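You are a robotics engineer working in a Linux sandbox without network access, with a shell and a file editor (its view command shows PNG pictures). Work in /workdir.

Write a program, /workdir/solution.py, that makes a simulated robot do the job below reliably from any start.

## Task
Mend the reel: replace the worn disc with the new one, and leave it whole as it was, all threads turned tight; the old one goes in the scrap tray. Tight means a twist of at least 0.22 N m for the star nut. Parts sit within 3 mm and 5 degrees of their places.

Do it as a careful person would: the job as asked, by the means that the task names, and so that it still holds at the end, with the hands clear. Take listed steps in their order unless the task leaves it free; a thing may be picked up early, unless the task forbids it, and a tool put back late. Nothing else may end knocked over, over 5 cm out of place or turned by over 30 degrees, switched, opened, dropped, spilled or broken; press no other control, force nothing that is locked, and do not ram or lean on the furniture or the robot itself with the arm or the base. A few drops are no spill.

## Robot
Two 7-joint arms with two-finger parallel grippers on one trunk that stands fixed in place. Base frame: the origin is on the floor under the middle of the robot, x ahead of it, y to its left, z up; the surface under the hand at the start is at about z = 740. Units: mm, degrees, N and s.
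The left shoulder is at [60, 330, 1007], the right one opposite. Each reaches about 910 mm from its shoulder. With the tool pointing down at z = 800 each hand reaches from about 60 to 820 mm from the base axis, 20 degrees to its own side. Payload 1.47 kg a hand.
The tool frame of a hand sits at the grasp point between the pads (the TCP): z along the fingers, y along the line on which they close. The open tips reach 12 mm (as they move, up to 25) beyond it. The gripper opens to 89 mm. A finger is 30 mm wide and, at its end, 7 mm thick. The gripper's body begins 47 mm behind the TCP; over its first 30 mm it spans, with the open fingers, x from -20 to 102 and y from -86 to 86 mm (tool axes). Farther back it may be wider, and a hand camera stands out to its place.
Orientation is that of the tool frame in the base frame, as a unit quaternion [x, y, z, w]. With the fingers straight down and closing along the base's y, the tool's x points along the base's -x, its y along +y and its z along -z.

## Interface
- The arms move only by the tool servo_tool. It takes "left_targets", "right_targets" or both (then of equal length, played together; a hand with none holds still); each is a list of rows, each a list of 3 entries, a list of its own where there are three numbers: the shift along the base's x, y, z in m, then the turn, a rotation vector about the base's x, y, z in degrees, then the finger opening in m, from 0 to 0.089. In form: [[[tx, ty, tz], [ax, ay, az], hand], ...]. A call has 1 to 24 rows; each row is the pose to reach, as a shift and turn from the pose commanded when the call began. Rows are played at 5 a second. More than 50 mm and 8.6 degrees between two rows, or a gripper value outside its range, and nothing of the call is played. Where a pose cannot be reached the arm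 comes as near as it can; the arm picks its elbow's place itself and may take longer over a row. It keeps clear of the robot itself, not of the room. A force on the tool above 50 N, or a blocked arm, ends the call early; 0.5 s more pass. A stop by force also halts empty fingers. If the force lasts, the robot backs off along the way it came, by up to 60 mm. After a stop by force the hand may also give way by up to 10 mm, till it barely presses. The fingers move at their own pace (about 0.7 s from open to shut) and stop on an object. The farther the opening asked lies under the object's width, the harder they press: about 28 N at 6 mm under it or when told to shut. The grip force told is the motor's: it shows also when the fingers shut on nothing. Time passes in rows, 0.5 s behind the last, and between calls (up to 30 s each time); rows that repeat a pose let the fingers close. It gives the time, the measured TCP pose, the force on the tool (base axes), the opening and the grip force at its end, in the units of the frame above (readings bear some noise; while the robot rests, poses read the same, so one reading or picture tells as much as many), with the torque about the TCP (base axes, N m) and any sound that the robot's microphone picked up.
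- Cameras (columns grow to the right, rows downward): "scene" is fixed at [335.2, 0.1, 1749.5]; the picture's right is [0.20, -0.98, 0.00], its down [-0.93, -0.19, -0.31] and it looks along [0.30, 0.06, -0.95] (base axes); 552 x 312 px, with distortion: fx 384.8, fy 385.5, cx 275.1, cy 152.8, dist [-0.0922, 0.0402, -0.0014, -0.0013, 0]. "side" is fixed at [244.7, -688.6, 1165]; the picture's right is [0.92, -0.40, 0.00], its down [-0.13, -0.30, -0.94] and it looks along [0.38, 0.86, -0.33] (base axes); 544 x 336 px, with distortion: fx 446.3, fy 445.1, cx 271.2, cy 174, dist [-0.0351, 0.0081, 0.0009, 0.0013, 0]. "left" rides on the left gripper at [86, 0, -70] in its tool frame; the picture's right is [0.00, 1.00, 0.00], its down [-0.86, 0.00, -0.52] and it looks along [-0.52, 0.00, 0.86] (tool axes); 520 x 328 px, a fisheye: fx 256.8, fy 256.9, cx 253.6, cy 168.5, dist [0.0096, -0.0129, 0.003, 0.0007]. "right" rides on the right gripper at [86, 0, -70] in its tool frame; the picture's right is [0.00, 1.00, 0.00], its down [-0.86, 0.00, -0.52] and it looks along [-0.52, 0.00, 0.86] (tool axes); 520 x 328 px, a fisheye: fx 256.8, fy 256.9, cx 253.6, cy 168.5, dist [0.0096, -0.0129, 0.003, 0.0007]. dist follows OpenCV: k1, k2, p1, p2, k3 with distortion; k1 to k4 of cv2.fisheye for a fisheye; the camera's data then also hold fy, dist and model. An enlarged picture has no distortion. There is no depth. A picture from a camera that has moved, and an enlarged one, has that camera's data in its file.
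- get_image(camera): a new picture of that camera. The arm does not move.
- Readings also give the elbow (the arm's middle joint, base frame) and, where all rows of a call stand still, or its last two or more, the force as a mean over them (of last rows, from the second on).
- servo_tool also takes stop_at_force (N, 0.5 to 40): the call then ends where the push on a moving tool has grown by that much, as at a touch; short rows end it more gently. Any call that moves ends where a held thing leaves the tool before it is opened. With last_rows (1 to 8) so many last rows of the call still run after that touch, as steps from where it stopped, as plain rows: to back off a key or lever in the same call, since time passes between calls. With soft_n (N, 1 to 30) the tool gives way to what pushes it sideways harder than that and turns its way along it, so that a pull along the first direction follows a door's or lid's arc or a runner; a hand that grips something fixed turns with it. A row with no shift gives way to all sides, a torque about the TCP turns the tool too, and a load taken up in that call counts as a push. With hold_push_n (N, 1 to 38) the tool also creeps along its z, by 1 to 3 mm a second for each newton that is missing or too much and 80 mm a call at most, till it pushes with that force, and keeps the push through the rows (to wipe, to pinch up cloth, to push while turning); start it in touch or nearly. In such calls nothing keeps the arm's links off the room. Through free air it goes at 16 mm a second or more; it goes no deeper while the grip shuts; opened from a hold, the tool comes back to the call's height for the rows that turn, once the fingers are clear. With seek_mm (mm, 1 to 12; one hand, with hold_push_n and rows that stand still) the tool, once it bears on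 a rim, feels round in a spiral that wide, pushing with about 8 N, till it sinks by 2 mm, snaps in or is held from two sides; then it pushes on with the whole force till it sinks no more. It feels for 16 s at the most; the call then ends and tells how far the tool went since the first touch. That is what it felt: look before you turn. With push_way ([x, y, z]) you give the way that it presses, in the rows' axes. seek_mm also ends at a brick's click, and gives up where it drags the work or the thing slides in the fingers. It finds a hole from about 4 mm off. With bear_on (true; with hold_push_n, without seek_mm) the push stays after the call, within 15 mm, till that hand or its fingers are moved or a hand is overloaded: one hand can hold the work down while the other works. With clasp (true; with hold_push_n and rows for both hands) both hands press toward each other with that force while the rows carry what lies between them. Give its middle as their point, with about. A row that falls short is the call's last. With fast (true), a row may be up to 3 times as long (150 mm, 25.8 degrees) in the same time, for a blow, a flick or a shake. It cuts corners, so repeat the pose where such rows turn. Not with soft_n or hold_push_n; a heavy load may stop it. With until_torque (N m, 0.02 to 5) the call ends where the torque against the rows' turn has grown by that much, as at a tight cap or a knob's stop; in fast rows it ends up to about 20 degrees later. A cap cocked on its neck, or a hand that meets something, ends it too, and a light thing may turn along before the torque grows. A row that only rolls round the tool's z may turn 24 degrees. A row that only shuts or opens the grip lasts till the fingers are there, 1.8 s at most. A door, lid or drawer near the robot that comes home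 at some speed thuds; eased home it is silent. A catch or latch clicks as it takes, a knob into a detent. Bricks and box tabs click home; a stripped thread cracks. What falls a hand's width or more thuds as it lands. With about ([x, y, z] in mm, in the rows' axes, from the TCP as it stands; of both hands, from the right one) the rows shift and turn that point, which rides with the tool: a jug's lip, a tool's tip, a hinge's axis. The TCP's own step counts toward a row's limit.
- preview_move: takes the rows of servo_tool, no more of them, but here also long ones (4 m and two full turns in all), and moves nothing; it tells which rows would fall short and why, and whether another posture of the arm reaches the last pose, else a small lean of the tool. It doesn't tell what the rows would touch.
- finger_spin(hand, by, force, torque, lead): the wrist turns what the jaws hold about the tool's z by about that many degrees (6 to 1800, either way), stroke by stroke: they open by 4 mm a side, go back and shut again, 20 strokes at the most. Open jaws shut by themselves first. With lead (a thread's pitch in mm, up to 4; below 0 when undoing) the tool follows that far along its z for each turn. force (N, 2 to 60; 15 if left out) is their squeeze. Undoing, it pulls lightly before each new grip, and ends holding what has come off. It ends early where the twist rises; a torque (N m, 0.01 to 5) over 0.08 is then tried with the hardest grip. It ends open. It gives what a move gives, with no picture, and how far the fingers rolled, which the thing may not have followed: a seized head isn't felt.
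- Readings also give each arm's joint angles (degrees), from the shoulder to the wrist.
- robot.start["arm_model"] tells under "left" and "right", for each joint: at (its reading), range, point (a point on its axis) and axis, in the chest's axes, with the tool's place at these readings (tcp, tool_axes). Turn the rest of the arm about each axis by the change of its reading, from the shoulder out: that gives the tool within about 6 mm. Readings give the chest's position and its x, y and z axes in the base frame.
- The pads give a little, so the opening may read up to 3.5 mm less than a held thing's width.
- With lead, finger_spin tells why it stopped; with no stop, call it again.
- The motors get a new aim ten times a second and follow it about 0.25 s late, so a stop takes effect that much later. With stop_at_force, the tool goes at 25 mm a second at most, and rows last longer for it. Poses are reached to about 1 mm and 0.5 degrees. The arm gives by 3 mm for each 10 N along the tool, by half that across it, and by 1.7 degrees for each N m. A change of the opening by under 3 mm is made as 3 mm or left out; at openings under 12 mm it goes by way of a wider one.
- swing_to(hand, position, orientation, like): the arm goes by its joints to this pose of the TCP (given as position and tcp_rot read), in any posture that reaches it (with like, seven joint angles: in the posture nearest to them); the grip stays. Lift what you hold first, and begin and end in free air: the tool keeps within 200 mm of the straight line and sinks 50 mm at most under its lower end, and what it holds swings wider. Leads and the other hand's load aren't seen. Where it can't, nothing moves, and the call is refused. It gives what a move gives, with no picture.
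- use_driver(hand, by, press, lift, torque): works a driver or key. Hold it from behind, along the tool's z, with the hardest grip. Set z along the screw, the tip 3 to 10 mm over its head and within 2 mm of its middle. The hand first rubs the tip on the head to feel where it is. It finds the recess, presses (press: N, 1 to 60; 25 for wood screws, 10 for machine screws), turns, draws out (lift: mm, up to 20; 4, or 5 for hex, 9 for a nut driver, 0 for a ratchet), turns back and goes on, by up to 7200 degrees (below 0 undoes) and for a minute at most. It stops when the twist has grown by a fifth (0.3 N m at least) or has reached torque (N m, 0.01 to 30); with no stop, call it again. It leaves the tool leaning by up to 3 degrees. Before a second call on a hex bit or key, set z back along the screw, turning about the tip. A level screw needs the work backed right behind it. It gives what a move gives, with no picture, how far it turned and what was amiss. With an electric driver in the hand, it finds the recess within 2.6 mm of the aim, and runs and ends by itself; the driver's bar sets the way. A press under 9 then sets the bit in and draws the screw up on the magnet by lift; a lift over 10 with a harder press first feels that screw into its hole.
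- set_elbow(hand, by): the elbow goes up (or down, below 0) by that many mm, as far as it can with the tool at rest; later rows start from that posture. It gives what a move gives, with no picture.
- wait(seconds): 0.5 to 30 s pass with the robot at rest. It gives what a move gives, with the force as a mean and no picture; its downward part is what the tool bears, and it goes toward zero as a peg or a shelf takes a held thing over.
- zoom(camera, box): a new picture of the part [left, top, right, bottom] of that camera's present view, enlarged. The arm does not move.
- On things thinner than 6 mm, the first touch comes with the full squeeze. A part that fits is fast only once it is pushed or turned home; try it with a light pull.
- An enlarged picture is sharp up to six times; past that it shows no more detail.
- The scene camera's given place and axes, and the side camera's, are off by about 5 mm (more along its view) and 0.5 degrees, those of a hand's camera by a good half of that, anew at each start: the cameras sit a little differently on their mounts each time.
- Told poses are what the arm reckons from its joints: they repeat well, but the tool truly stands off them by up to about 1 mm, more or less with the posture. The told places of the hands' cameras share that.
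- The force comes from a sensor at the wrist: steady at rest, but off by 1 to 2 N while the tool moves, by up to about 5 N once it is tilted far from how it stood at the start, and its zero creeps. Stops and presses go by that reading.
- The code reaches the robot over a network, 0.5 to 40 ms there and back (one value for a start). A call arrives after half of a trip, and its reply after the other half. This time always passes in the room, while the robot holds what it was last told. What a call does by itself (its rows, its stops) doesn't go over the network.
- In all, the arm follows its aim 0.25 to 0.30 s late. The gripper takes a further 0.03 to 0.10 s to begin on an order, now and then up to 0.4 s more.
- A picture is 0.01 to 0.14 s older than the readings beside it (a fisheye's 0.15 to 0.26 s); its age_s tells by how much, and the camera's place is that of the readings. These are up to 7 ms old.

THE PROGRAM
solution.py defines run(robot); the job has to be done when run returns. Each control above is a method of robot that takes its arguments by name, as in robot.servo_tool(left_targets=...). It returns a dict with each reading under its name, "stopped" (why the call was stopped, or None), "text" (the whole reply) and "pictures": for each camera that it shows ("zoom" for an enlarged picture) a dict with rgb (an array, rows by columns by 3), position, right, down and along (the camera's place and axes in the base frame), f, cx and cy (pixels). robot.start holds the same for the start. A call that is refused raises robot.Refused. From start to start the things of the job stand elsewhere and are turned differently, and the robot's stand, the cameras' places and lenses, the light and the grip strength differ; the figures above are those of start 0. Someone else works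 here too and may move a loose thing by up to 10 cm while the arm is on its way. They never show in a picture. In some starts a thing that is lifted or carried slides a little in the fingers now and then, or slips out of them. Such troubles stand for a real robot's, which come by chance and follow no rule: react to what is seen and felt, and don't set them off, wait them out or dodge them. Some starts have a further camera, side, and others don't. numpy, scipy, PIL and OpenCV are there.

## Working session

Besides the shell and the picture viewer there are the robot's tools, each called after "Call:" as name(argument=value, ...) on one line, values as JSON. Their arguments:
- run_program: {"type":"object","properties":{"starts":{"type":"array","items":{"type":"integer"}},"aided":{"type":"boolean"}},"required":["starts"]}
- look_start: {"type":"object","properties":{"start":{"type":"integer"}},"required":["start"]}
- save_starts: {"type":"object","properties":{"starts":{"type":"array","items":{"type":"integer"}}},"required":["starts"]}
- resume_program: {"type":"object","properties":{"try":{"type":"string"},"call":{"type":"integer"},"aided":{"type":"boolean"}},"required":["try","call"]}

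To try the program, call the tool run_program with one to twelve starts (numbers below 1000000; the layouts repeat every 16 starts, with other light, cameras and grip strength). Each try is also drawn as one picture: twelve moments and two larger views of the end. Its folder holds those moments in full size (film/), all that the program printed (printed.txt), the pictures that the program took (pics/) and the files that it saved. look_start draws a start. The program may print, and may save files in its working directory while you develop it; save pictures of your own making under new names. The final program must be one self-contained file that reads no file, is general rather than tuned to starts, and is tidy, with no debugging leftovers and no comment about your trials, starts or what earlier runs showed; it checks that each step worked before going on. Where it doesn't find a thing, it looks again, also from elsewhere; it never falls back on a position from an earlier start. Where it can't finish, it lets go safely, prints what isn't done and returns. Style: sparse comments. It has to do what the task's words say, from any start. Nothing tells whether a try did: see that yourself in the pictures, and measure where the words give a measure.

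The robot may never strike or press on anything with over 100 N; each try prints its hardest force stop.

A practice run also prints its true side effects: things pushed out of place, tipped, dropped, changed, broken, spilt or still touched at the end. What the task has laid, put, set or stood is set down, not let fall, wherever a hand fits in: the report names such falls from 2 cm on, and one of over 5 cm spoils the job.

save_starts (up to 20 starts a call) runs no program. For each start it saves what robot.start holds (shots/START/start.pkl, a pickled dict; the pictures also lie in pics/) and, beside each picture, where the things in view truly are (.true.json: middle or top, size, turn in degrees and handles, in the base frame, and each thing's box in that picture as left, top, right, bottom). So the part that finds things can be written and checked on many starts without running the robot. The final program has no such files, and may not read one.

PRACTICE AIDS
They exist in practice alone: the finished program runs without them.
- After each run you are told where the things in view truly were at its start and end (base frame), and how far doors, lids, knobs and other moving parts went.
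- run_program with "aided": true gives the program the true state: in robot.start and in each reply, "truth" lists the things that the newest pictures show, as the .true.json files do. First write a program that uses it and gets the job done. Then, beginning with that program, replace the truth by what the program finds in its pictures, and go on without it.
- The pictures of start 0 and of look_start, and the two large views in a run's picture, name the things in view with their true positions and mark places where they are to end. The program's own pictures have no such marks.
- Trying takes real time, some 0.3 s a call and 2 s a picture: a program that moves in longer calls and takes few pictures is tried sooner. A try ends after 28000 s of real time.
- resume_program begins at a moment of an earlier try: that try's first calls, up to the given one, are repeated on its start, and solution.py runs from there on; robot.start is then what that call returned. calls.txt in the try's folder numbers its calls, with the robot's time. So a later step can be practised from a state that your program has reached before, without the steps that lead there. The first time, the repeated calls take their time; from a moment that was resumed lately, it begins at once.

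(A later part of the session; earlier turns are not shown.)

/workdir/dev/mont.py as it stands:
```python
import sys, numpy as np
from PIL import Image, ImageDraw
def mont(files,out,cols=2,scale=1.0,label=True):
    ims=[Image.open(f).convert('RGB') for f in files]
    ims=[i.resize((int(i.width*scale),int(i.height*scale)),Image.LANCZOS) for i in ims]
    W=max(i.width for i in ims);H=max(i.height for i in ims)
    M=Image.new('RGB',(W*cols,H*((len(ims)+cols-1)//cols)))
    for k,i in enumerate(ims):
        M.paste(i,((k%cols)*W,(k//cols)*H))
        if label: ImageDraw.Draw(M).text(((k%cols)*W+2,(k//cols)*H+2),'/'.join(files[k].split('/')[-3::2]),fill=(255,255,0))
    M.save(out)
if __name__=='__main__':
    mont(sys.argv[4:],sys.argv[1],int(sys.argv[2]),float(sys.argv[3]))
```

Call:
run_program(starts=[0,1,11], aided=true)

```text
start 0: the program ran to its end; ended at 805 s after 587 calls; force stops 0; side effects: none; picture: runs/011_start0/film.png
truly, at the start (base frame, mm): new disc middle [604.0, -8.0, 744.0], turned 118.0 degrees; reel spool middle [590.0, 150.0, 802.0], turned -90.0 degrees; reel crank middle [590.0, 136.0, 835.0], turned -90.0 degrees; spring collar middle [590.0, 150.0, 836.0], turned -90.0 degrees; star nut middle [590.0, 150.0, 847.0], turned -90.0 degrees; worn disc middle [590.0, 150.0, 780.0], turned -90.0 degrees; scrap tray top [658.0, -152.0, 744.0], turned -81.0 degrees; scrap tray middle [658.0, -152.0, 752.0], turned -81.0 degrees
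truly, at the end (base frame, mm): new disc middle [590.0, 150.0, 780.0], turned 117.0 degrees; reel spool middle [590.0, 150.0, 802.0], turned -89.0 degrees; reel crank middle [590.0, 137.0, 835.0], turned -90.0 degrees; spring collar middle [590.0, 151.0, 836.0], turned -90.0 degrees; star nut middle [590.0, 150.0, 847.0], turned 156.0 degrees; worn disc middle [663.0, -155.0, 748.0], turned -108.0 degrees; scrap tray top [658.0, -152.0, 744.0], turned -81.0 degrees
screw rise 4.6 free True Mz 0.00 F [ 0.8 -0.5  3.5] w 33.1
 672.2 c484 p139   grip star nut [589.6 150.1 872.3] w 32.8 f 24.8 F [ 0.5 -0.3  0.2]
 677.3 c486 p139   screw rise 3.8 free True Mz -0.01 F [ 0.9 -1.3  0.2] w 32.8
 683.4 c491 p139   grip star nut [590.  150.8 871. ] w 33.1 f 25.8 F [ 1.8 -0.3  0.4]
 688.1 c493 p139   screw rise 3.1 free True Mz -0.01 F [ 1.  -1.3 -0.2] w 33.1
 694.8 c498 p139   grip star nut [589.7 150.1 870.9] w 32.8 f 24.8 F [-0.2 -0.9  0.4]
 699.1 c500 p139   screw rise 2.3 free True Mz -0.05 F [ 1.6 -2.5  0.1] w 32.8
 705.3 c505 p139   grip star nut [589.9 150.4 870.6] w 33.1 f 25.2 F [ 3.  -0.3  1.7]
 709.6 c507 p139   screw rise 1.6 free True Mz -0.05 F [ 0.8 -2.2  2.3] w 33.1
 716.9 c512 p139   grip star nut [589.5 150.6 869.4] w 32.8 f 25.2 F [ 0.  -0.5 -0.2]
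 721.1 c514 p139   screw rise 0.8 free True Mz -0.01 F [ 1.6 -2.9  0.1] w 32.8
 727.3 c519 p139   grip star nut [589.9 150.3 868.1] w 33.1 f 24.5 F [0.6 0.3 0.2]
 731.6 c521 p139     stop [590.  150.  867.8] F [ 0.8 -0.9  0.5] stopped in row 16 (left hand): the torque grew by the amount asked; the com
 731.6 c521 p139   screw rise 0.3 free False Mz -0.12 F [ 0.8 -0.9  0.5] w 33.1
 744.3 c535 p139   twist 0.203 after [-0.1  0.1  0.1  0.1  0.2  0.1  0.3  0.3  0.3  0.4] w 32.8
 750.1 c541 p139   twist 0.232 after [-0.1  0.1  0.1  0.1  0.2  0.1  0.3  0.3  0.3  0.4  0.4] w 33.1
 756.0 c547 p139   twist 0.245 after [-0.1  0.1  0.1  0.1  0.2  0.1  0.3  0.3  0.3  0.4  0.4  0.4] w 33.1
 761.9 c553 p139   twist 0.260 after [-0.1  0.1  0.1  0.1  0.2  0.1  0.3  0.3  0.3  0.4  0.4  0.4  0.6] w 33.1
 767.7 c559 p139   twist 0.308 after [-0.1  0.1  0.1  0.1  0.2  0.1  0.3  0.3  0.3  0.4  0.4  0.4  0.6  0.6] w 33.1
 768.5 c560 p139   not tight [-0.1  0.1  0.1  0.1  0.2  0.1  0.3  0.3  0.3  0.4  0.4  0.4  0.6  0.6  0.6]
 776.4 c565 p139   grip star nut [590.1 150.5 867.8] w 33.5 f 25.8 F [-1.   0.   1.4]
 778.0 c567 p139     stop [589.7 151.  867.3] F [ 1.9 -0.4  0.1] stopped in row 2 (left hand): the torque grew by the amount asked; the comm
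 778.0 c567 p139   screw rise 0.3 free False Mz 0.19 F [ 1.9 -0.4  0.1] w 33.5
 784.6 c574 p139   twist 0.227 after [0.2 0.4 0.4] w 34.7
 790.4 c580 p139   twist 0.272 after [0.2 0.4 0.4 0.5] w 35.1
 800.8 c585 p139     stop [590.  150.2 878.6] F [ 0.  -0.6  0.2] stopped in row 5 (left hand): the force on the tool changed by as much as w
 801.7 c586 p139   proud 0.20
 801.7 c586 p139 DONE screw on the star nut and tighten it
The reel is mended.

start 1: the program ran to its end; ended at 813 s after 583 calls; force stops 0; side effects: none; picture: runs/011_start1/film.png
truly, at the start (base frame, mm): new disc middle [509.0, -244.0, 744.0], turned 130.0 degrees; reel spool middle [590.0, 50.0, 802.0], turned -90.0 degrees; reel crank middle [590.0, 36.0, 835.0], turned -90.0 degrees; spring collar middle [590.0, 50.0, 836.0], turned -90.0 degrees; star nut middle [590.0, 50.0, 847.0], turned -90.0 degrees; worn disc middle [590.0, 50.0, 780.0], turned -90.0 degrees; scrap tray top [696.0, -198.0, 744.0], turned -88.0 degrees
truly, at the end (base frame, mm): new disc middle [590.0, 50.0, 780.0], turned 137.0 degrees; reel spool middle [590.0, 50.0, 802.0], turned -90.0 degrees; reel crank middle [590.0, 37.0, 835.0], turned -91.0 degrees; spring collar middle [590.0, 50.0, 836.0], turned -93.0 degrees; star nut middle [590.0, 50.0, 847.0], turned -136.0 degrees; worn disc middle [693.0, -199.0, 748.0], turned -90.0 degrees; scrap tray top [696.0, -198.0, 744.0], turned -88.0 degrees
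\nchest axes: [[1.0, 0.0, 0.0001], [0.0, 1.0, -0.0001], [-0.0001, 0.0001, 1.0]]"
 687.6 c495 p139     off [ 0.9 -0.6  2.5] F [ 0.6 -0.3  4. ] " allow a turn about the tool's z of: [20.0, -350.0]\nchest position: [0.1, 0.1, 1007.0]\nchest axes: [[1.0, 0.0, 0.0], [0.0, 1.0, 0.0], [0.0, 0.0, 1.0]]"
 687.6 c495 p139   screw rise 5.9 free True Mz 0.05 F [ 0.6 -0.3  4. ] w 32.4
 689.0 c496 p139     off [ 0.9 -0.7  2.4] F [-0.5 -1.  -0.9] " allow a turn about the tool's z of: [20.0, -350.0]\nchest position: [0.1, 0.1, 1007.0]\nchest axes: [[1.0, 0.0, 0.0], [0.0, 1.0, 0.0], [0.0, 0.0, 1.0]]"
 695.2 c500 p139   grip star nut [589.7  50.3 872.9] w 32.8 f 25.5 F [ 1.4 -2.2 -0.8]
 700.6 c502 p139   screw rise 5.1 free True Mz 0.04 F [ 2.8 -1.2  0.1] w 32.8
 707.4 c507 p139   grip star nut [589.7  49.9 872.9] w 33.1 f 24.6 F [ 1.5 -1.7 -0.7]
 711.5 c509 p139   screw rise 4.3 free True Mz 0.05 F [ 1.6 -2.4  1.7] w 33.1
 718.5 c514 p139   grip star nut [589.7  50.5 871.7] w 32.8 f 24.7 F [ 1.6 -1.8 -0.2]
 723.5 c516 p139   screw rise 3.5 free True Mz 0.04 F [ 3.2 -3.4 -0.8] w 32.8
 730.9 c521 p139   grip star nut [589.6  50.6 871.1] w 32.8 f 24.8 F [ 1.3 -1.9 -0.5]
 735.5 c523 p139   screw rise 2.6 free True Mz 0.02 F [-0.3  0.3  1.4] w 33.1
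 742.6 c528 p139   grip star nut [589.7  49.9 869.3] w 33.1 f 25.1 F [ 2.9 -3.3 -0.7]
 746.8 c530 p139   screw rise 1.8 free True Mz 0.06 F [ 3.2 -3.5 -0.6] w 33.1
 754.0 c535 p139   grip star nut [589.7  49.9 868.7] w 32.8 f 24.2 F [ 1.4 -2.6 -0.7]
 758.5 c537 p139   screw rise 1.0 free True Mz 0.04 F [ 2.1 -3.1 -0.5] w 32.8
 765.6 c542 p139   grip star nut [589.6  50.  868.4] w 33.1 f 25.3 F [ 1.1 -1.3 -0.7]
 771.0 c544 p139     stop [589.7  49.8 867.9] F [ 0.1 -0.6 -0.8] stopped in row 21 (left hand): the torque grew by the amount asked; the com
 771.0 c544 p139   screw rise 0.3 free False Mz 0.02 F [ 0.1 -0.6 -0.8] w 33.1
 783.0 c558 p139   twist 0.203 after [0.  0.1 0.1 0.2 0.2 0.3 0.3 0.3 0.4 0.4] w 33.1
 788.9 c564 p139   twist 0.263 after [0.  0.1 0.1 0.2 0.2 0.3 0.3 0.3 0.4 0.4 0.5] w 33.1
 794.7 c570 p139   twist 0.285 after [0.  0.1 0.1 0.2 0.2 0.3 0.3 0.3 0.4 0.4 0.5 0.6] w 33.1
 800.6 c576 p139   twist 0.342 after [0.  0.1 0.1 0.2 0.2 0.3 0.3 0.3 0.4 0.4 0.5 0.6 0.6] w 33.1
 809.8 c581 p139     stop [589.4  50.3 877.8] F [-1.2 -0.4 -0.6] stopped in row 7 (left hand): the force on the tool changed by as much as w
 810.7 c582 p139   proud -0.20
 810.7 c582 p139 DONE screw on the star nut and tighten it
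The reel is mended.

start 11: the program ran to its end; ended at 500 s after 352 calls; force stops 0; side effects: none; picture: runs/011_start11/film.png
truly, at the start (base frame, mm): new disc middle [770.0, -57.0, 744.0], turned -179.0 degrees; reel spool middle [690.0, 150.0, 802.0], turned -90.0 degrees; reel crank middle [690.0, 136.0, 835.0], turned -90.0 degrees; spring collar middle [690.0, 150.0, 836.0], turned -90.0 degrees; star nut middle [690.0, 150.0, 847.0], turned -90.0 degrees; worn disc middle [690.0, 150.0, 780.0], turned -90.0 degrees; scrap tray top [612.0, -79.0, 744.0], turned -61.0 degrees; scrap tray middle [612.0, -79.0, 752.0], turned -61.0 degrees
truly, at the end (base frame, mm): new disc middle [770.0, -57.0, 744.0], turned -179.0 degrees; reel spool middle [598.0, 269.0, 757.0], turned -90.0 degrees; reel crank middle [416.0, 212.0, 756.0], turned -90.0 degrees; spring collar middle [542.0, 119.0, 745.0], turned -90.0 degrees; star nut middle [546.0, 194.0, 746.0], turned -149.0 degrees; worn disc middle [620.0, -77.0, 748.0], turned -61.0 degrees; scrap tray top [612.0, -79.0, 744.0], turned -61.0 degrees
 of: [140.0, -360.0]\nchest position: [0.0, 0.1, 1007.0]\nchest axes: [[1.0, 0.0001, -0.0001], [-0.0001, 1.0, 0.0], [0.0001, 0.0, 1.0]]"
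 469.5 c332 p111   loose? new disc [770. -58.] 0.85 -> [770.  -58.1 738.8] yaw 0.0 score 0.68 T[770, -57] z740 y-179 t0
 469.5 c332 p111   plan cost 152.0 right yaw -120 tilt 16
 472.9 c335 p112   last look [773.  -57.2 738.8] yaw 0.0 score 0.83 T[770, -57] z740 y-179 t0
 476.8 c337 p112     stop [773.6 -56.6 794.3] F [-1.9 -0.3  1.2] stopped in row 11 (right hand): the force on the tool changed by as much as
Trying again: the fingers met something beside the new disc
 481.8 c343 p114   loose? new disc [768. -56.] 0.81 -> [769.1 -57.3 738.8] yaw 0.0 score 0.67 T[770, -57] z740 y-179 t0
 481.8 c343 p114   plan cost 180.3 left yaw 130 tilt 28
 489.0 c345 p114     off [ 2.8 55.  -0.6] F [ 0.6 -0.5  0.1] " turn about the tool's z of: [150.0, -230.0]\nchest position: [0.1, 0.1, 1007.0]\nchest axes: [[1.0, -0.0001, 0.0], [0.0001, 1.0, 0.0], [0.0, 0.0, 1.0]]"
 490.3 c346 p114     off [ 2.5 54.   0.1] F [ 0.4 -0.4 -0.3] "allow a turn about the tool's z of: [160.0, -230.0]\nchest position: [0.0, 0.1, 1007.0]\nchest axes: [[1.0, 0.0, 0.0], [0.0, 1.0, 0.0], [0.0, 0.0, 1.0]]"
 490.3 c347 p115   last look [769.4 -56.7 738.8] yaw 0.0 score 0.83 T[770, -57] z740 y-179 t0
 491.4 c348 p115     off [ 1.6 52.9 -0.2] F [ 0.7 -0.5  0.1] "allow a turn about the tool's z of: [160.0, -230.0]\nchest position: [0.0, 0.1, 1007.0]\nchest axes: [[1.0, 0.0, 0.0], [0.0, 1.0, 0.0], [0.0, 0.0, 1.0]]"
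 494.2 c349 p115     stop [768.1  -1.  792.3] F [-0.3 -0.3  0.6] stopped in row 11 (left hand): the force on the tool changed by as much as 
Trying again: the fingers met something beside the new disc
 494.9 c350 p115     off [ 1.5 52.4  0.1] F [-0.4 -0.3  0.2] "allow a turn about the tool's z of: [160.0, -230.0]\nchest position: [0.0, 0.1, 1007.0]\nchest axes: [[1.0, 0.0, 0.0], [0.0, 1.0, 0.0], [0.0, 0.0, 1.0]]"
 496.5 c351 p115     off [ 0.7 51.1 -0.4] F [ 0.5 -0.3 -0.5] " turn about the tool's z of: [150.0, -230.0]\nchest position: [0.0, 0.1, 1007.0]\nchest axes: [[1.0, 0.0, -0.0001], [0.0, 1.0, 0.0], [0.0001, 0.0, 1.0]]"
 500.1 c352 p115     off [ 1.1 49.4 -0. ] F [ 0.4 -0.3  0. ] " turn about the tool's z of: [140.0, -360.0]\nchest position: [0.0, 0.1, 1007.0]\nchest axes: [[1.0, 0.0001, 0.0], [-0.0001, 1.0, 0.0], [0.0, 0.0, 1.0]]"
Not done: put on the new disc; put on the spool; put on the crank; put on the collar; screw on the star nut and tighten it
```

```bash
cd /workdir; sed 's/ ".*//; s/stopped in row.*//' runs/011_start0/printed.txt | cut -c1-170 | head -118
```

```text
   6.8 c3 p1   reel [582. 144.] -> [588.4 152.8 841. ] score 0.57
  12.5 c5 p2   calibrate [590.6 145.5 838. ] yaw -30.1 score 0.88
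  18.2 c7 p3   calibrate [588.8 154.8 838.5] yaw 30.1 score 0.83
  18.2 c7 p3   lens error left [ 4.7 -0.9 -2.7] place [589.7 150.3 841. ]
  22.9 c10 p3     stop [590.5 150.3 878.4] F [ 0.3  0.2 -0.1] 
  24.6 c13 p4   bench 739.64 crank -89.9 score 0.31 tray [ 655.6 -155.9]
  24.6 c13 p4 DONE find the reel
  25.7 c15 p5   mounted? star nut +-1.2 yaw -30.1 score 0.82 T[590, 150] z841 y-90 t0
  30.1 c18 p5   grip star nut [589.9 150.6 867.8] w 32.8 f 24.5 F [ 1.  -0.4  0.5]
  39.0 c24 p5   grip star nut [590.  150.5 868.5] w 32.8 f 25.8 F [ 2.5 -0.2 -0.3]
  48.6 c30 p5   grip star nut [589.8 150.1 869. ] w 32.8 f 25.5 F [ 1.4 -1.8 -0.1]
  58.1 c36 p5   grip star nut [590.  149.5 870. ] w 33.1 f 25.5 F [ 2.2 -0.7 -0.3]
  67.7 c42 p5   grip star nut [590.  149.9 869.8] w 32.8 f 24.4 F [ 0.8 -1.4 -0.4]
  77.0 c48 p5   grip star nut [589.9 150.2 871.5] w 32.8 f 25.2 F [ 2.5 -0.8 -0.4]
  86.8 c54 p5   grip star nut [589.7 149.7 871.8] w 32.8 f 25.1 F [ 0.6 -0.8 -0.2]
  96.3 c60 p5   grip star nut [590.1 151.3 873.3] w 33.1 f 25.9 F [0.8 2.1 1.5]
 105.2 c66 p5   grip star nut [590.1 150.3 874. ] w 33.1 f 24.9 F [ 1.8 -1.  -0.3]
 125.2 c74 p5     stop [447.8 199.8 767. ] F [-0.3 -0.1  0.2] 
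 125.2 c74 p5   set down star nut at [448.  200.  739.6] gap 0.8
 127.9 c78 p7   loose? star nut [446. 200.] 0.90 -> [446.9 199.6 739.6] yaw 30.1 score 0.87 T[448, 200] z740 y-150 t0
 127.9 c78 p7 DONE take off the star nut
 129.8 c80 p8   mounted? collar +-0.2 yaw 0.0 score 0.66 T[590, 150] z831 y-90 t0
 134.7 c83 p8   grip collar [589.4 150.1 857.6] w 21.8 f 25.0 F [ 0.3 -0.3  0.1]
 144.4 c88 p8     stop [442.7 123.8 766.4] F [-0.2 -0.2  0.3] 
 144.4 c88 p8   set down collar at [442.  124.  739.6] gap -0.2
 147.1 c92 p10   loose? collar [442. 124.] 0.96 -> [442.2 124.2 739.6] yaw 0.0 score 0.81 T[443, 124] z740 y-90 t0
 147.1 c92 p10 DONE take off the collar
 149.0 c94 p11   mounted? crank +2.1 yaw -90.3 score 0.45 T[590, 136] z815 y-90 t4
 149.0 c96 p13   loose? crank [616.7 136.6] 0.65 -> [605.9 130.  739.6] yaw 0.7 score 0.18 T[590, 136] z815 y-90 t4
 149.0 c97 p14   loose? crank [647.5 131.2] 0.62 -> [646.1 138.  739.6] yaw 216.7 score 0.18 T[590, 136] z815 y-90 t4
 149.0 c98 p15   loose? crank [140. 144.] 0.61 -> [152.  137.4 739.6] yaw 7.9 score 0.05 T[590, 136] z815 y-90 t4
 149.0 c99 p16   loose? crank [896. 618.] 0.66 -> [884.8 615.5 739.6] yaw 20.6 score 0.12 T[590, 136] z815 y-90 t4
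 155.6 c101 p17   mounted? crank +0.8 yaw -90.5 score 0.46 T[590, 136] z815 y-90 t4
 155.6 c103 p19   loose? crank [626.  154.5] 0.58 -> [616.8 162.7 739.6] yaw 146.7 score 0.16 T[590, 136] z815 y-90 t4
 155.6 c104 p20   loose? crank [140. -64.] 0.68 -> [148.8 -59.  739.6] yaw -14.7 score 0.06 T[590, 136] z815 y-90 t4
 155.6 c105 p21   loose? crank [140. -32.] 0.61 -> [152.9 -25.9 739.6] yaw -12.4 score 0.08 T[590, 136] z815 y-90 t4
 155.6 c106 p22   loose? crank [ 140. -146.] 0.57 -> [ 153.  -145.2  739.6] yaw -15.1 score 0.04 T[590, 136] z815 y-90 t4
 163.6 c110 p24   loose? crank [588. 128.] 0.57 -> [579.1 127.8 739.6] yaw -1.2 score 0.14 T[590, 136] z815 y-90 t4
 163.6 c111 p25   loose? crank [906.8 456.5] 0.55 -> [907.1 446.2 739.6] yaw 48.4 score 0.09 T[590, 136] z815 y-90 t4
 163.6 c112 p26   loose? crank [140. 202.] 0.53 -> [149.5 199.5 739.6] yaw 15.3 score 0.05 T[590, 136] z815 y-90 t4
 163.6 c113 p27   loose? crank [939.3 511.7] 0.54 -> [929.6 507.4 739.6] yaw 57.7 score 0.12 T[590, 136] z815 y-90 t4
 169.7 c117 p29   loose? crank [678.6  76.7] 0.57 -> [674.1  65.7 739.6] yaw 86.1 score 0.22 T[590, 136] z815 y-90 t4
 169.7 c118 p30   loose? crank [ 884.5 -407.1] 0.35 -> [ 869.7 -421.8  739.6] yaw 110.1 score 0.09 T[590, 136] z815 y-90 t4
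 169.7 c119 p31   loose? crank [ 498. -552.] 0.54 -> [ 508.6 -551.4  739.6] yaw -8.6 score 0.22 T[590, 136] z815 y-90 t4
 169.7 c120 p32   loose? crank [ 358. -504.] 0.47 -> [ 370.5 -504.5  739.6] yaw 24.1 score 0.14 T[590, 136] z815 y-90 t4
 175.7 c124 p34   loose? crank [140. 288.] 0.57 -> [132.  291.1 739.6] yaw 16.5 score 0.16 T[590, 136] z815 y-90 t4
 175.7 c125 p35   loose? crank [140. 342.] 0.56 -> [139.8 335.2 739.6] yaw 7.7 score 0.13 T[590, 136] z815 y-90 t4
 175.7 c126 p36   loose? crank [140. 404.] 0.59 -> [149.  417.9 739.6] yaw 7.7 score 0.08 T[590, 136] z815 y-90 t4
 175.7 c127 p37   loose? crank [538. 670.] 0.56 -> [546.2 682.7 739.6] yaw 302.3 score 0.15 T[590, 136] z815 y-90 t4
 181.8 c131 p39   loose? crank [ 140. -124.] 0.65 -> [ 148.8 -134.8  739.6] yaw -12.9 score 0.04 T[590, 136] z815 y-90 t4
 181.8 c132 p40   loose? crank [ 140.1 -190.9] 0.51 -> [ 135.6 -174.6  739.6] yaw 357.0 score 0.07 T[590, 136] z815 y-90 t4
 181.8 c133 p41   loose? crank [ 532.8 -453.5] 0.56 -> [ 525.3 -454.   739.6] yaw 74.7 score 0.13 T[590, 136] z815 y-90 t4
 181.8 c134 p42   loose? crank [ 140. -244.] 0.53 -> [ 128.  -256.8  739.6] yaw 15.2 score 0.08 T[590, 136] z815 y-90 t4
 188.4 c138 p44   loose? crank [605.4 133.3] 0.60 -> [592.9 134.2 739.6] yaw 270.2 score 0.20 T[590, 136] z815 y-90 t4
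 188.4 c139 p45   loose? crank [612. 164.] 0.57 -> [609.9 174.9 739.6] yaw -13.3 score 0.17 T[590, 136] z815 y-90 t4
 188.4 c140 p46   loose? crank [140. 214.] 0.61 -> [143.6 225.2 739.6] yaw 17.8 score 0.04 T[590, 136] z815 y-90 t4
 188.4 c141 p47   loose? crank [140. 266.] 0.52 -> [133.4 279.  739.6] yaw 6.1 score 0.10 T[590, 136] z815 y-90 t4
 195.5 c145 p49   loose? crank [642.9 129.5] 0.61 -> [652.5 132.6 739.6] yaw 34.6 score 0.15 T[590, 136] z815 y-90 t4
 195.5 c146 p50   loose? crank [636. 106.] 0.58 -> [649.7 105.4 739.6] yaw -7.4 score 0.16 T[590, 136] z815 y-90 t4
 195.5 c147 p51   loose? crank [624.6 108.2] 0.49 -> [620.7 114.6 739.6] yaw 154.1 score 0.12 T[590, 136] z815 y-90 t4
 195.5 c148 p52   loose? crank [650.6  87.9] 0.50 -> [663.7  81.1 739.6] yaw 115.9 score 0.14 T[590, 136] z815 y-90 t4
 204.6 c154 p55   loose? crank [678.3 242.3] 0.50 -> [674.9 230.3 739.6] yaw 94.8 score 0.16 T[590, 136] z815 y-90 t4
 204.6 c155 p56   loose? crank [140. 432.] 0.62 -> [140.9 442.4 739.6] yaw -16.0 score 0.08 T[590, 136] z815 y-90 t4
Trying again: the crank is not in sight
 207.4 c157 p57   mounted? crank +1.3 yaw -89.6 score 0.44 T[590, 136] z815 y-90 t4
 207.4 c159 p59   loose? crank [646.  123.5] 0.66 -> [647.3 137.4 739.6] yaw 207.3 score 0.16 T[590, 136] z815 y-90 t4
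 207.4 c160 p60   loose? crank [617.3 135.5] 0.58 -> [607.4 128.2 739.6] yaw 3.6 score 0.19 T[590, 136] z815 y-90 t4
 207.4 c161 p61   loose? crank [140. 240.] 0.57 -> [145.8 251.  739.6] yaw -10.8 score 0.09 T[590, 136] z815 y-90 t4
 207.4 c162 p62   loose? crank [900. 618.] 0.63 -> [896.1 630.4 739.6] yaw 0.2 score 0.12 T[590, 136] z815 y-90 t4
 213.9 c164 p63   mounted? crank +0.5 yaw -90.4 score 0.53 T[590, 136] z815 y-90 t4
 224.8 c168 p63   grip crank [589.8 150.7 845.2] w 21.8 f 25.1 F [ 0.9 -0.3  0.3]
 235.2 c173 p63     stop [381.9 315.8 765.8] F [0.1 0.  0.2] 
 235.2 c173 p63   set down crank at [382.  316.  739.6] gap -0.8
 238.8 c178 p65   loose? crank [382. 314.] 0.64 -> [381.4 314.4 739.6] yaw 270.5 score 0.66 T[382, 301] z739 y-90 t1
 238.8 c178 p65 DONE take off the crank
 241.2 c180 p66   mounted? spool +0.8 yaw 0.0 score 0.59 T[590, 150] z785 y-90 t0
 248.0 c183 p66   grip spool [589.7 150.3 816.7] w 53.4 f 24.8 F [0.4 0.2 0. ]
 258.5 c188 p66     stop [360.7 171.7 771.6] F [-0.3  0.1  0.5] 
 258.5 c188 p66   set down spool at [360.  172.  739.6] gap -0.0
 261.2 c192 p68   loose? spool [360. 170.] 0.96 -> [360.  171.7 739.6] yaw 0.0 score 0.80 T[361, 172] z740 y-90 t0
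 261.2 c192 p68 DONE take off the spool
 263.4 c194 p69   mounted? worn disc +0.0 yaw 0.0 score 0.61 T[590, 150] z776 y-90 t0
 270.9 c197 p69   grip worn disc [589.6 149.8 806.4] w 37.8 f 25.6 F [-0.2 -0.3  2.7]
 272.8 c198 p69   plan cost 32.3 left yaw 100 tilt 17.0
 274.8 c199 p69     off [-14.5  72.8  -0.1] F [ 0.2  0.3 -0.9]
 274.8 c200 p70   tray [ 660.3 -149.1] T[658, -152] z740 y-81 t0
 275.6 c201 p70     off [-18.3  76.2  44.7] F [-0.2 -0.7 -0.4]
 278.6 c202 p70     off [-16.9  75.3  43.3] F [ 0.  -0.4 -0.4]
Trying again: something lies where the worn disc was to go
 280.1 c203 p70     off [-15.1  75.7  28.4] F [-0.4 -0.5 -0.8]
 281.4 c204 p70     off [-11.2  74.2   3.4] F [ 0.  -0.3 -0.4]
 284.1 c205 p70     off [-10.9  74.1   2.4] F [ 0.2  0.2 -0.2]
 285.3 c206 p70     off [-9.  71.7  2. ] F [-0.2 -0.3  0.2]
 288.3 c207 p70     off [-8.  71.2  1.6] F [-0.1 -0.5 -0.1]
 291.1 c208 p70     stop [503.1 348.4 770.6] F [0.  0.1 0.3] 
 291.1 c208 p70   set down worn disc at [510.  278.  739.6] gap 0.9
 292.0 c209 p70     off [-6.9 70.4  0. ] F [0.1 0.  0.1]
 293.8 c210 p70     off [-6.5 68.9  0.4] F [ 0.1 -0.5  0. ]
 294.9 c211 p70     off [-4.7 68.5  0.2] F [ 0.  -0.3 -0.1]
 294.9 c213 p72   loose? worn disc [502. 348.] 0.92 -> [502.1 350.4 739.6] yaw 0.0 score 0.80 T[503, 350] z740 y-82 t0
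 294.9 c213 p72   plan cost 15.0 left yaw 90 tilt 0
 296.5 c214 p72     off [-4.  67.9 -0.2] F [-0.2  0.   0.3]
 297.6 c215 p72     off [-3.4 65.9 -0.1] F [ 0.  -0.2  0.2]
 297.6 c216 p73   last look [502.7 349.9 739.6] yaw 0.0 score 0.74 T[503, 350] z740 y-82 t0
 298.7 c217 p73     off [-2.5 64.9 -0.1] F [-0.5 -0.2 -0.1]
 302.4 c218 p73     off [-1.6 64.7 -0.2] F [ 0.1 -0.2  0. ]
 303.2 c219 p73     off [-1.1 63.8  0.6] F [ 0.7 -0.1  1.6]
 303.9 c220 p73     off [-0.9 63.6  0.6] F [-0.7  1.6  3. ]
 303.9 c220 p73   grip worn disc [501.8 413.5 766.3] w 27.7 f 0.0 F [-0.7  1.6  3. ]
 304.9 c221 p73     off [-1.4 62.2  0.2] F [-0.1 -0.1  0.4]
Trying again: the fingers did not close on the worn disc
 305.6 c222 p73     off [-1.2 61.1  0.2] F [-0.1 -0.1 -0.2]
 307.4 c223 p73     off [-1.  60.4  0.4] F [0.2 0.  0.3]
 308.3 c224 p73     off [-0.3 59.9  0.2] F [ 0.1 -0.2  0.1]
 308.3 c226 p75   loose? worn disc [502. 348.] 0.88 -> [502.5 349.3 739.6] yaw 0.0 score 0.71 T[503, 350] z740 y-82 t0
 308.3 c226 p75   plan cost 15.0 left yaw 90 tilt 0
 309.7 c227 p75     off [-0.3 58.6  0.1] F [-0.3 -0.3  0. ]
 310.8 c228 p75     off [ 0.1 57.1 -0. ] F [ 0.1 -0.5  0.2]
```

```bash
cd /workdir; sed 's/ ".*//; s/stopped in row.*//' runs/011_start11/printed.txt | cut -c1-170 | sed -n '/DONE put the worn/,$p' | head -50; head -8 runs/011_start11/printed.txt | cut -c1-150; ls runs/011_start11/ ; ls runs/011_start11/pics | tail -5
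```

```text
 333.8 c240 p85 DONE put the worn disc in the scrap tray
 338.0 c241 p85     off [16.5 67.8  1.1] F [ 0.4 -0.5 -0.3]
 341.3 c244 p87   loose? new disc [770. -58.] 0.84 -> [769.8 -58.1 738.8] yaw 0.0 score 0.67 T[770, -57] z740 y-179 t0
 341.3 c244 p87   plan cost 32.0 right yaw -120 tilt 16
 344.8 c247 p88   last look [772.4 -55.7 738.8] yaw 0.0 score 0.78 T[770, -57] z740 y-179 t0
 348.6 c249 p88     stop [773.3 -55.1 794.5] F [-2.4 -0.2  1.1] 
Trying again: the fingers met something beside the new disc
 353.7 c255 p90   loose? new disc [768. -56.] 0.79 -> [769.6 -57.9 738.8] yaw 0.0 score 0.68 T[770, -57] z740 y-179 t0
 353.7 c255 p90   plan cost 68.3 right yaw -190 tilt 16
 358.9 c258 p91   last look [771.7 -57.9 738.8] yaw 0.0 score 0.83 T[770, -57] z740 y-179 t0
 362.5 c260 p91     stop [773.9 -58.4 798.5] F [ 2.9  0.6 -0.9] 
Trying again: the fingers met something beside the new disc
 369.6 c266 p93   loose? new disc [768. -58.] 0.82 -> [769.7 -57.6 738.8] yaw 0.0 score 0.66 T[770, -57] z740 y-179 t0
 369.6 c266 p93   plan cost 63.3 right yaw -160 tilt 16
 374.1 c269 p94   last look [772.  -57.1 738.8] yaw 0.0 score 0.79 T[770, -57] z740 y-179 t0
 377.6 c271 p94     stop [773.  -56.7 802.5] F [-1.5 -1.4  1. ] 
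Trying again: the fingers met something beside the new disc
 382.8 c276 p96   loose? new disc [768. -58.] 0.81 -> [770.  -57.8 738.8] yaw 0.0 score 0.69 T[770, -57] z740 y-179 t0
 382.8 c276 p96   plan cost 72.3 left yaw 130 tilt 28
 390.6 c278 p96     off [15.3 67.8  0.2] F [ 0.4 -0.6 -0.2]
 391.8 c279 p96     off [14.4 66.3  0.6] F [ 0.5 -0.5  0.2]
 391.8 c280 p97   last look [770.2 -58.5 738.8] yaw 0.0 score 0.62 T[770, -57] z740 y-179 t0
 393.6 c281 p97     off [13.4 64.4  0.3] F [ 0.5 -0.6 -0.3]
 396.0 c282 p97     stop [780.    8.7 802.7] F [-0.4  0.   0. ] 
Trying again: the fingers met something beside the new disc
 396.8 c283 p97     off [12.5 64.   0. ] F [ 0.6 -0.5 -0.4]
 398.1 c284 p97     off [11.1 63.6 -0.6] F [ 0.5 -0.5 -0.7]
 401.7 c285 p97     off [10.4 60.9 -0.6] F [ 0.3 -0.3 -0.2]
 405.0 c288 p99   loose? new disc [770. -58.] 0.84 -> [770.2 -58.1 738.8] yaw 0.0 score 0.69 T[770, -57] z740 y-179 t0
 405.0 c288 p99   plan cost 92.0 right yaw -120 tilt 16
 408.4 c291 p100   last look [772.9 -56.5 738.8] yaw 0.0 score 0.81 T[770, -57] z740 y-179 t0
 412.3 c293 p100     stop [773.9 -56.3 794.5] F [-2.2 -0.5  0.8] 
Trying again: the fingers met something beside the new disc
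 417.6 c299 p102   loose? new disc [768. -56.] 0.84 -> [769.9 -57.5 738.8] yaw 0.0 score 0.67 T[770, -57] z740 y-179 t0
 417.6 c299 p102   plan cost 124.3 right yaw -160 tilt 16
 422.1 c302 p103   last look [771.8 -57.3 738.8] yaw 0.0 score 0.82 T[770, -57] z740 y-179 t0
 425.6 c304 p103     stop [772.6 -56.6 802.6] F [-1.4 -1.   0.5] 
Trying again: the fingers met something beside the new disc
 430.8 c309 p105   loose? new disc [768. -58.] 0.83 -> [769.6 -57.4 738.8] yaw 0.0 score 0.69 T[770, -57] z740 y-179 t0
 430.8 c309 p105   plan cost 123.5 right yaw -190 tilt 16
 436.0 c312 p106   last look [772.4 -57.8 738.8] yaw 0.0 score 0.84 T[770, -57] z740 y-179 t0
 439.7 c314 p106     stop [774.8 -58.5 795.9] F [ 4.4  1.1 -2.1] 
Trying again: the fingers met something beside the new disc
 441.7 c316 p106     off [-0.1  0.4  2.7] F [-1.2 -0.7  0. ]
 446.8 c320 p108   loose? new disc [768. -56.] 0.81 -> [769.6 -57.5 738.8] yaw 0.0 score 0.68 T[770, -57] z740 y-179 t0
 446.8 c320 p108   plan cost 132.3 left yaw 130 tilt 28
 454.5 c322 p108     off [ 9.  61.4  0.3] F [ 0.4 -0.4 -0.2]
 456.5 c323 p108     off [ 7.9 59.9  0.3] F [ 0.7 -0.5 -0.4]
 456.5 c324 p109   last look [770.2 -58.2 738.8] yaw 0.0 score 0.73 T[770, -57] z740 y-179 t0
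 457.6 c325 p109     off [ 7.3 58.9  0.1] F [ 0.6 -0.4  0. ]
   6.9 c3 p1   reel [686. 150.] -> [692.1 154.9 841. ] score 0.65
  12.7 c5 p2   calibrate [687.9 148.5 843. ] yaw -29.5 score 0.87
  18.4 c7 p3   calibrate [691.5 152.5 844. ] yaw -29.5 score 0.78
  18.4 c7 p3   lens error left [2.  1.8 2.5] place [689.7 150.8 841. ]
  24.0 c10 p3     stop [689.8 150.6 877.6] F [-0.1  0.   0.6] stopped in row 8 (left hand): the force on the tool changed by as much as w
  26.6 c14 p4   bench 738.84 crank -89.6 score 0.34 tray [613.2 -79.4]
  26.6 c14 p4 DONE find the reel
  27.7 c16 p5   mounted? star nut +0.5 yaw 31.0 score 0.75 T[690, 150] z841 y-90 t0
calls.txt
film
film.png
pics
printed.txt
solution.py
387_right.png
388_zoom.json
388_zoom.png
392_zoom.json
392_zoom.png
```

```bash
cd /workdir; sed -n '195,204p;521,545p' runs/011_start0/calls.txt | cut -c1-200; ls runs/011_start11/pics | sed -n '168,180p'; sed -n '/DONE take off the spool/,/DONE put the worn/p' runs/011_start1/printed.txt | sed 's/ ".*//; s/stopped in row.*//' | cut -c1-150; grep -h "mounted?\|held\|home\|seek\|last look\|lens err\|bench" runs/011_start0/printed.txt runs/011_start1/printed.txt | sed 's/stopped in row.*//' | cut -c1-150 | awk '$1>330'
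```

```text
195 269.0 s servo_tool
196 270.1 s servo_tool
197 270.9 s servo_tool
198 272.8 s servo_tool
199 274.8 s servo_tool
200 274.8 s get_image
201 275.6 s servo_tool
202 278.6 s servo_tool
203 280.1 s servo_tool
204 281.4 s servo_tool
521 731.6 s servo_tool
522 732.4 s servo_tool
523 733.2 s servo_tool
524 733.9 s servo_tool
525 734.7 s servo_tool
526 736.2 s servo_tool
527 736.9 s servo_tool
528 737.7 s servo_tool
529 738.4 s servo_tool
530 739.2 s servo_tool
531 740.2 s wait
532 741.2 s wait
533 742.2 s wait
534 743.3 s wait
535 744.3 s wait
536 745.0 s servo_tool
537 746.0 s wait
538 747.1 s wait
539 748.1 s wait
540 749.1 s wait
541 750.1 s wait
542 750.9 s servo_tool
543 751.9 s wait
544 752.9 s wait
545 754.0 s wait
255_zoom.png
258_zoom.json
258_zoom.png
261_zoom.json
261_zoom.png
268_right.json
268_right.png
277_left.json
277_left.png
278_zoom.json
278_zoom.png
282_right.json
282_right.png
 262.7 c200 p72 DONE take off the spool
 264.5 c202 p73   mounted? worn disc +1.0 yaw 0.0 score 0.58 T[590, 50] z776 y-90 t0
 271.8 c205 p73   grip worn disc [589.5  50.2 806. ] w 37.8 f 24.9 F [-1.5 -0.5  2.2]
 282.0 c210 p73     stop [480.  -54.2 770. ] F [-1.2 -1.2 -0.1] 
 282.0 c210 p73   set down worn disc at [480.  -54.  739.2] gap 0.7
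 285.8 c215 p75   loose? worn disc [480. -56.] 0.89 -> [479.4 -54.5 739.2] yaw 0.0 score 0.80 T[480, -54] z740 y-90 t0
 285.8 c215 p75   plan cost 0.0 right yaw -90 tilt 0
 294.3 c218 p76   calibrate [476.9 -50.3 734.7] yaw 0.0 score 0.83
 299.9 c220 p77   calibrate [482.8 -57.6 734.7] yaw 0.0 score 0.85
 299.9 c220 p77   lens error right [ 3.7 -2.9 -4.5] place [479.9 -53.9 739.2]
 302.6 c223 p78   last look [479.5 -52.5 739.2] yaw 0.0 score 0.78 T[480, -54] z740 y-90 t0
 309.2 c227 p78   grip worn disc [479.3 -52.8 765.5] w 37.8 f 24.9 F [ 0.3 -0.1  0.1]
 311.6 c228 p78   plan cost 0.0 right yaw -90 tilt 0.0
 313.7 c230 p79   tray [ 695.6 -199. ] T[696, -198] z740 y-88 t0
 320.7 c233 p79     stop [ 693.4 -197.7  769.6] F [ 0.5 -0.1  0.5] 
 320.7 c233 p79   set down worn disc at [ 692.9 -197.6  743.2] gap 0.3
 323.4 c237 p81   loose? worn disc [ 690. -198.] 0.60 -> [ 692.6 -200.5  739.2] yaw 0.0 score 0.73 T[693, -199] z744 y-90 t0
 323.4 c237 p81 DONE put the worn disc in the scrap tray
 337.6 c254 p82   last look [501.6 350.8 739.6] yaw 0.0 score 0.79 T[503, 350] z740 y-82 t0
 350.0 c266 p85   last look [502.1 350.6 739.6] yaw 0.0 score 0.81 T[503, 350] z740 y-82 t0
 362.7 c278 p88   last look [502.5 350.2 739.6] yaw 0.0 score 0.80 T[503, 350] z740 y-82 t0
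 375.4 c290 p91   last look [502.7 335.  739.6] yaw 0.0 score 0.79 T[503, 335] z740 y-126 t0
 415.1 c313 p97   last look [602.8  -8.9 739.6] yaw 0.0 score 0.79 T[604, -8] z740 y118 t0
 426.7 c321 p98   held new disc [589.2 152.1 860.1] slide [-0.4 -2.1  1.3] tilt -1.4 yaw 0.1 score 0.73 T[589, 151] z860 y118 t0
 434.6 c324 p98     stop [590.  150.4 862.7] F [ 0.  -0.4  1.4] 
 434.6 c324 p98   seek [590.  150.4 862.7] 
 460.1 c326 p98   seek [589.4 150.2 806.7] chest axes: [[1.0, 0.0, 0.0], [0.0, 1.0, 0.0002], [0.0, -0.0002, 1.0]]
 461.0 c327 p98   home new disc [589.5 150.2 806.7] over goal 1.0
 464.2 c331 p99   mounted? new disc +1.6 yaw 0.0 score 0.52 T[590, 151] z776 y117 t0
 468.9 c337 p102   last look [361.6 172.4 739.6] yaw 0.0 score 0.78 T[367, 151] z740 y-89 t1
 482.6 c350 p105   last look [377.5 116.  739.6] yaw 0.0 score 0.80 T[378, 116] z740 y-89 t0
 493.9 c358 p106   held spool [590.  150.5 860.1] slide [-1.4  0.5  1.2] tilt 0.0 yaw 0.1 score 0.73 T[589, 151] z860 y-89 t0
 498.6 c359 p106   home spool [589.9 149.8 816.8] over goal 0.2
 500.9 c362 p107   mounted? spool +1.5 yaw 0.0 score 0.62 T[590, 150] z785 y-89 t0
 505.4 c368 p110   last look [382.2 314.5 739.6] yaw 270.2 score 0.61 T[382, 301] z739 y-90 t1
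 517.5 c376 p111   held crank [589.9 150.1 860.2] slide [-0.6  6.1 -4. ] tilt -1.0 yaw 269.6 score 0.52 T[589, 137] z859 y-90 t1
 533.1 c390 p117   mounted? crank +10.3 yaw 68.4 score 0.12 T[383, 303] z739 y-91 t1
 538.0 c398 p122   last look [382.4 315.4 739.6] yaw 269.4 score 0.67 T[383, 303] z739 y-91 t1
 550.1 c406 p123   held crank [590.4 150.4 860.6] slide [-1.   2.9  0.1] tilt 0.0 yaw 270.3 score 0.55 T[590, 138] z860 y-90 t1
 558.5 c409 p123     stop [589.8 149.6 863.2] F [ 0.1 -0.9  0.2] 
 558.5 c409 p123   seek [589.8 149.6 863.2] 
 563.9 c411 p123     stop [590.  148.7 845.1] F [-0.2 -0.3  0.5] 
 563.9 c411 p123   seek [590.  148.7 845.1] 
 564.7 c412 p123   home crank [590.2 148.7 845. ] over goal -0.5
 568.1 c416 p124   mounted? crank +2.0 yaw -89.7 score 0.46 T[590, 136] z815 y-90 t4
 574.7 c423 p130   mounted? crank +0.8 yaw -90.3 score 0.50 T[590, 136] z815 y-90 t4
 581.9 c428 p133   last look [443.9 124.5 739.6] yaw 0.0 score 0.75 T[443, 124] z740 y-90 t0
 593.5 c436 p134   held collar [590.  150.  860.7] slide [-0.8 -1.4  2.6] tilt 3.0 yaw 0.1 score 0.78 T[590, 150] z861 y-90 t0
 601.6 c439 p134     stop [590.  149.8 857.5] F [ 0.3 -0.3 -0.2] 
 601.6 c439 p134   seek [590.  149.8 857.5] 
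 608.9 c441 p134     stop [589.3 150.  857.4] F [ 1.  -0.3  0. ] 
 608.9 c441 p134   seek [589.3 150.  857.4] 
 619.2 c443 p134     stop [589.7 150.4 857.3] F [ 0.1 -0.4  1.2] 
 619.2 c443 p134   seek [589.7 150.4 857.3] 
 619.2 c443 p134   home collar [589.7 150.4 857.3] over goal 2.3
 622.4 c447 p135   mounted? collar +0.5 yaw 0.0 score 0.72 T[590, 150] z831 y-89 t4
 626.6 c453 p138   last look [448.8 199.7 739.6] yaw 30.1 score 0.89 T[448, 200] z740 y-150 t0
 638.0 c461 p139   held star nut [589.3 150.3 859.9] slide [-0.5  1.1  0.2] tilt 0.0 yaw 30.1 score 0.78 T[589, 151] z860 y-150 t1
 640.0 c462 p139   home star nut [589.9 149.8 873.6] over goal -0.3
 357.6 c261 p87   last look [479.1 -55.2 739.2] yaw 0.0 score 0.65 T[480, -55] z740 y131 t0
 369.4 c269 p88   held new disc [589.7  50.4 859.7] slide [-0.9 -1.   1.4] tilt -1.2 yaw 0.9 score 0.71 T[590, 51] z860 y133 t0
 381.2 c271 p88     stop [589.1  49.9 806.2] F [ 0.3 -1.2 -0.1] 
 381.2 c271 p88   seek [589.1  49.9 806.2] 
 382.4 c272 p88   home new disc [589.2  49.8 806.2] over goal 0.9
 385.6 c275 p89   mounted? new disc +-1.5 yaw 0.0 score 0.48 T[590, 50] z776 y137 t0
 389.9 c281 p92   last look [439.2  29.1 739.2] yaw 0.0 score 0.70 T[441, 30] z740 y-90 t0
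 401.4 c289 p93   held spool [589.   50.8 859.6] slide [-0.7 -0.3  2.2] tilt -1.0 yaw 0.9 score 0.68 T[589, 51] z861 y-89 t0
 413.3 c292 p93     stop [590.1  49.5 815.6] F [-1.5 -0.9  0.2] 
 413.3 c292 p93   seek [590.1  49.5 815.6] 
 418.9 c294 p93     stop [589.7  49.5 815.6] F [-0.6 -1.1 -0.3] 
 418.9 c294 p93   seek [589.7  49.5 815.6] 
 424.6 c296 p93     stop [590.2  49.4 815.6] F [-0.9 -0.4 -0.2] 
 424.6 c296 p93   seek [590.2  49.4 815.6] 
 424.6 c296 p93   home spool [590.2  49.4 815.6] over goal 1.6
 427.7 c300 p94   mounted? spool +-0.7 yaw 0.0 score 0.54 T[590, 50] z785 y-89 t0
 432.4 c306 p97   last look [325.6 149.3 739.2] yaw 269.9 score 0.61 T[326, 137] z739 y-90 t1
 444.6 c314 p98   held crank [588.7  50.2 859.7] slide [-0.7  7.2 -3.3] tilt -3.6 yaw 272.4 score 0.57 T[589, 38] z857 y-89 t3
 461.3 c327 p101   last look [326.1 152.2 739.2] yaw 271.5 score 0.62 T[327, 140] z739 y-89 t1
 469.4 c332 p101     stop [326.2 151.8 844.7] F [-0.9 -1.4 -0.7] 
 469.4 c332 p101     lost [326.2 151.8 844.7] w 12.1 "ow: [-65.1, -264.0, 1269.2]\nleft joints allow a turn about the tool's z of: [170.0, -220.0]\nch
 474.8 c340 p104   last look [325.9 156.7 739.2] yaw 271.4 score 0.65 T[327, 144] z739 y-89 t1
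 486.8 c348 p105   held crank [589.1  49.9 860. ] slide [-0.2  8.1 -5. ] tilt -2.0 yaw 272.2 score 0.52 T[590, 37] z860 y-89 t1
 503.3 c361 p108   last look [325.5 151.8 739.2] yaw 271.0 score 0.62 T[327, 139] z739 y-89 t1
 515.5 c369 p109   held crank [589.1  49.8 860.2] slide [-0.3  8.6 -5.2] tilt -3.0 yaw 272.4 score 0.52 T[590, 37] z860 y-89 t1
 532.1 c382 p112   last look [325.8 151.7 739.2] yaw 271.3 score 0.60 T[327, 139] z739 y-89 t1
 539.9 c387 p112     stop [325.5 151.5 826.5] F [-1.2 -0.9 -0.3] 
 539.9 c387 p112     lost [325.5 151.5 826.5] w 12.1 "0, -264.9, 1268.9]\nleft joints allow a turn about the tool's z of: [170.0, -220.0]\nchest posit
 545.3 c395 p115   last look [327.5 154.2 739.2] yaw 274.4 score 0.64 T[329, 142] z739 y-86 t1
 554.3 c400 p115     stop [327.7 154.1 896.7] F [-1.7 -1.3 -0.8] 
 554.3 c400 p115     lost [327.7 154.1 896.7] w 12.1 "ght_elbow: [-66.1, -265.0, 1269.0]\nleft joints allow a turn about the tool's z of: [180.0, -220
 559.7 c408 p118   last look [315.3 165.5 739.2] yaw 249.3 score 0.63 T[311, 153] z739 y-111 t1
 571.7 c416 p119   held crank [589.8  49.5 860.3] slide [-0.6  7.9 -4.5] tilt -1.6 yaw 271.9 score 0.53 T[590, 37] z861 y-89 t1
 588.4 c429 p122   last look [326.4 151.8 739.2] yaw 270.9 score 0.61 T[327, 140] z739 y-89 t1
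 600.5 c437 p123   held crank [588.9  49.8 859.2] slide [-0.4  3.3 -0.3] tilt 0.0 yaw 270.9 score 0.52 T[589, 38] z859 y-90 t1
 613.5 c440 p123     stop [589.1  48.4 844.8] F [ 0.5 -1.3 -0.2] 
 613.5 c440 p123   seek [589.1  48.4 844.8] 
 614.3 c441 p123   home crank [589.3  48.3 844.7] over goal -0.8
 617.4 c445 p124   mounted? crank +0.8 yaw -89.6 score 0.45 T[590, 36] z815 y-90 t4
 623.9 c452 p130   mounted? crank +1.5 yaw -90.6 score 0.51 T[590, 36] z815 y-90 t4
 632.1 c458 p133   last look [505.3 176.5 739.2] yaw 0.0 score 0.75 T[506, 176] z740 y-94 t0
 644.6 c466 p134   held collar [588.7  50.5 860.2] slide [-0.4 -2.5  2.1] tilt 3.4 yaw 0.9 score 0.77 T[589, 50] z861 y-93 t0
 652.0 c469 p134     stop [589.   50.1 863.4] F [-0.4 -0.7 -0.3] 
 652.0 c469 p134   seek [589.   50.1 863.4] 
 657.0 c471 p134     stop [590.2  50.4 857.3] F [-1.2 -1.4 -0.4] 
 657.0 c471 p134   seek [590.2  50.4 857.3] 
 662.3 c473 p134     stop [589.   50.7 857.4] F [ 0.5 -2.1 -0.5] 
 662.3 c473 p134   seek [589.   50.7 857.4] 
 662.3 c473 p134   home collar [589.   50.7 857.4] over goal 2.3
 665.6 c477 p135   mounted? collar +-0.7 yaw 0.0 score 0.64 T[590, 50] z831 y-93 t4
 669.8 c483 p138   last look [455.8 120.8 739.2] yaw -28.7 score 0.88 T[456, 120] z740 y-89 t0
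 681.6 c491 p139   held star nut [589.4  50.1 860.1] slide [-0.5 -0.8  1.2] tilt 0.0 yaw -29.1 score 0.77 T[590, 49] z861 y-89 t1
 683.1 c492 p139   home star nut [589.8  50.9 872.7] over goal -0.8
```

```bash
cd /workdir; ls runs/011_start11/pics | sed -n '165,182p' | tr '\n' ' '; ls runs/011_start11/film; python3 dev/mont.py v.png 3 1 runs/011_start11/pics/24[3-9]*png runs/011_start11/pics/25[0-8]*png runs/011_start11/pics/26[0-1]*png
```

```text
252_zoom.json 252_zoom.png 255_zoom.json 255_zoom.png 258_zoom.json 258_zoom.png 261_zoom.json 261_zoom.png 268_right.json 268_right.png 277_left.json 277_left.png 278_zoom.json 278_zoom.png 282_right.json 282_right.png 283_zoom.json 283_zoom.png 00_0s.png
01_24s.png
02_52s.png
03_73s.png
04_94s.png
05_119s.png
06_162s.png
07_202s.png
08_257s.png
09_320s.png
10_421s.png
11_500s.png
```

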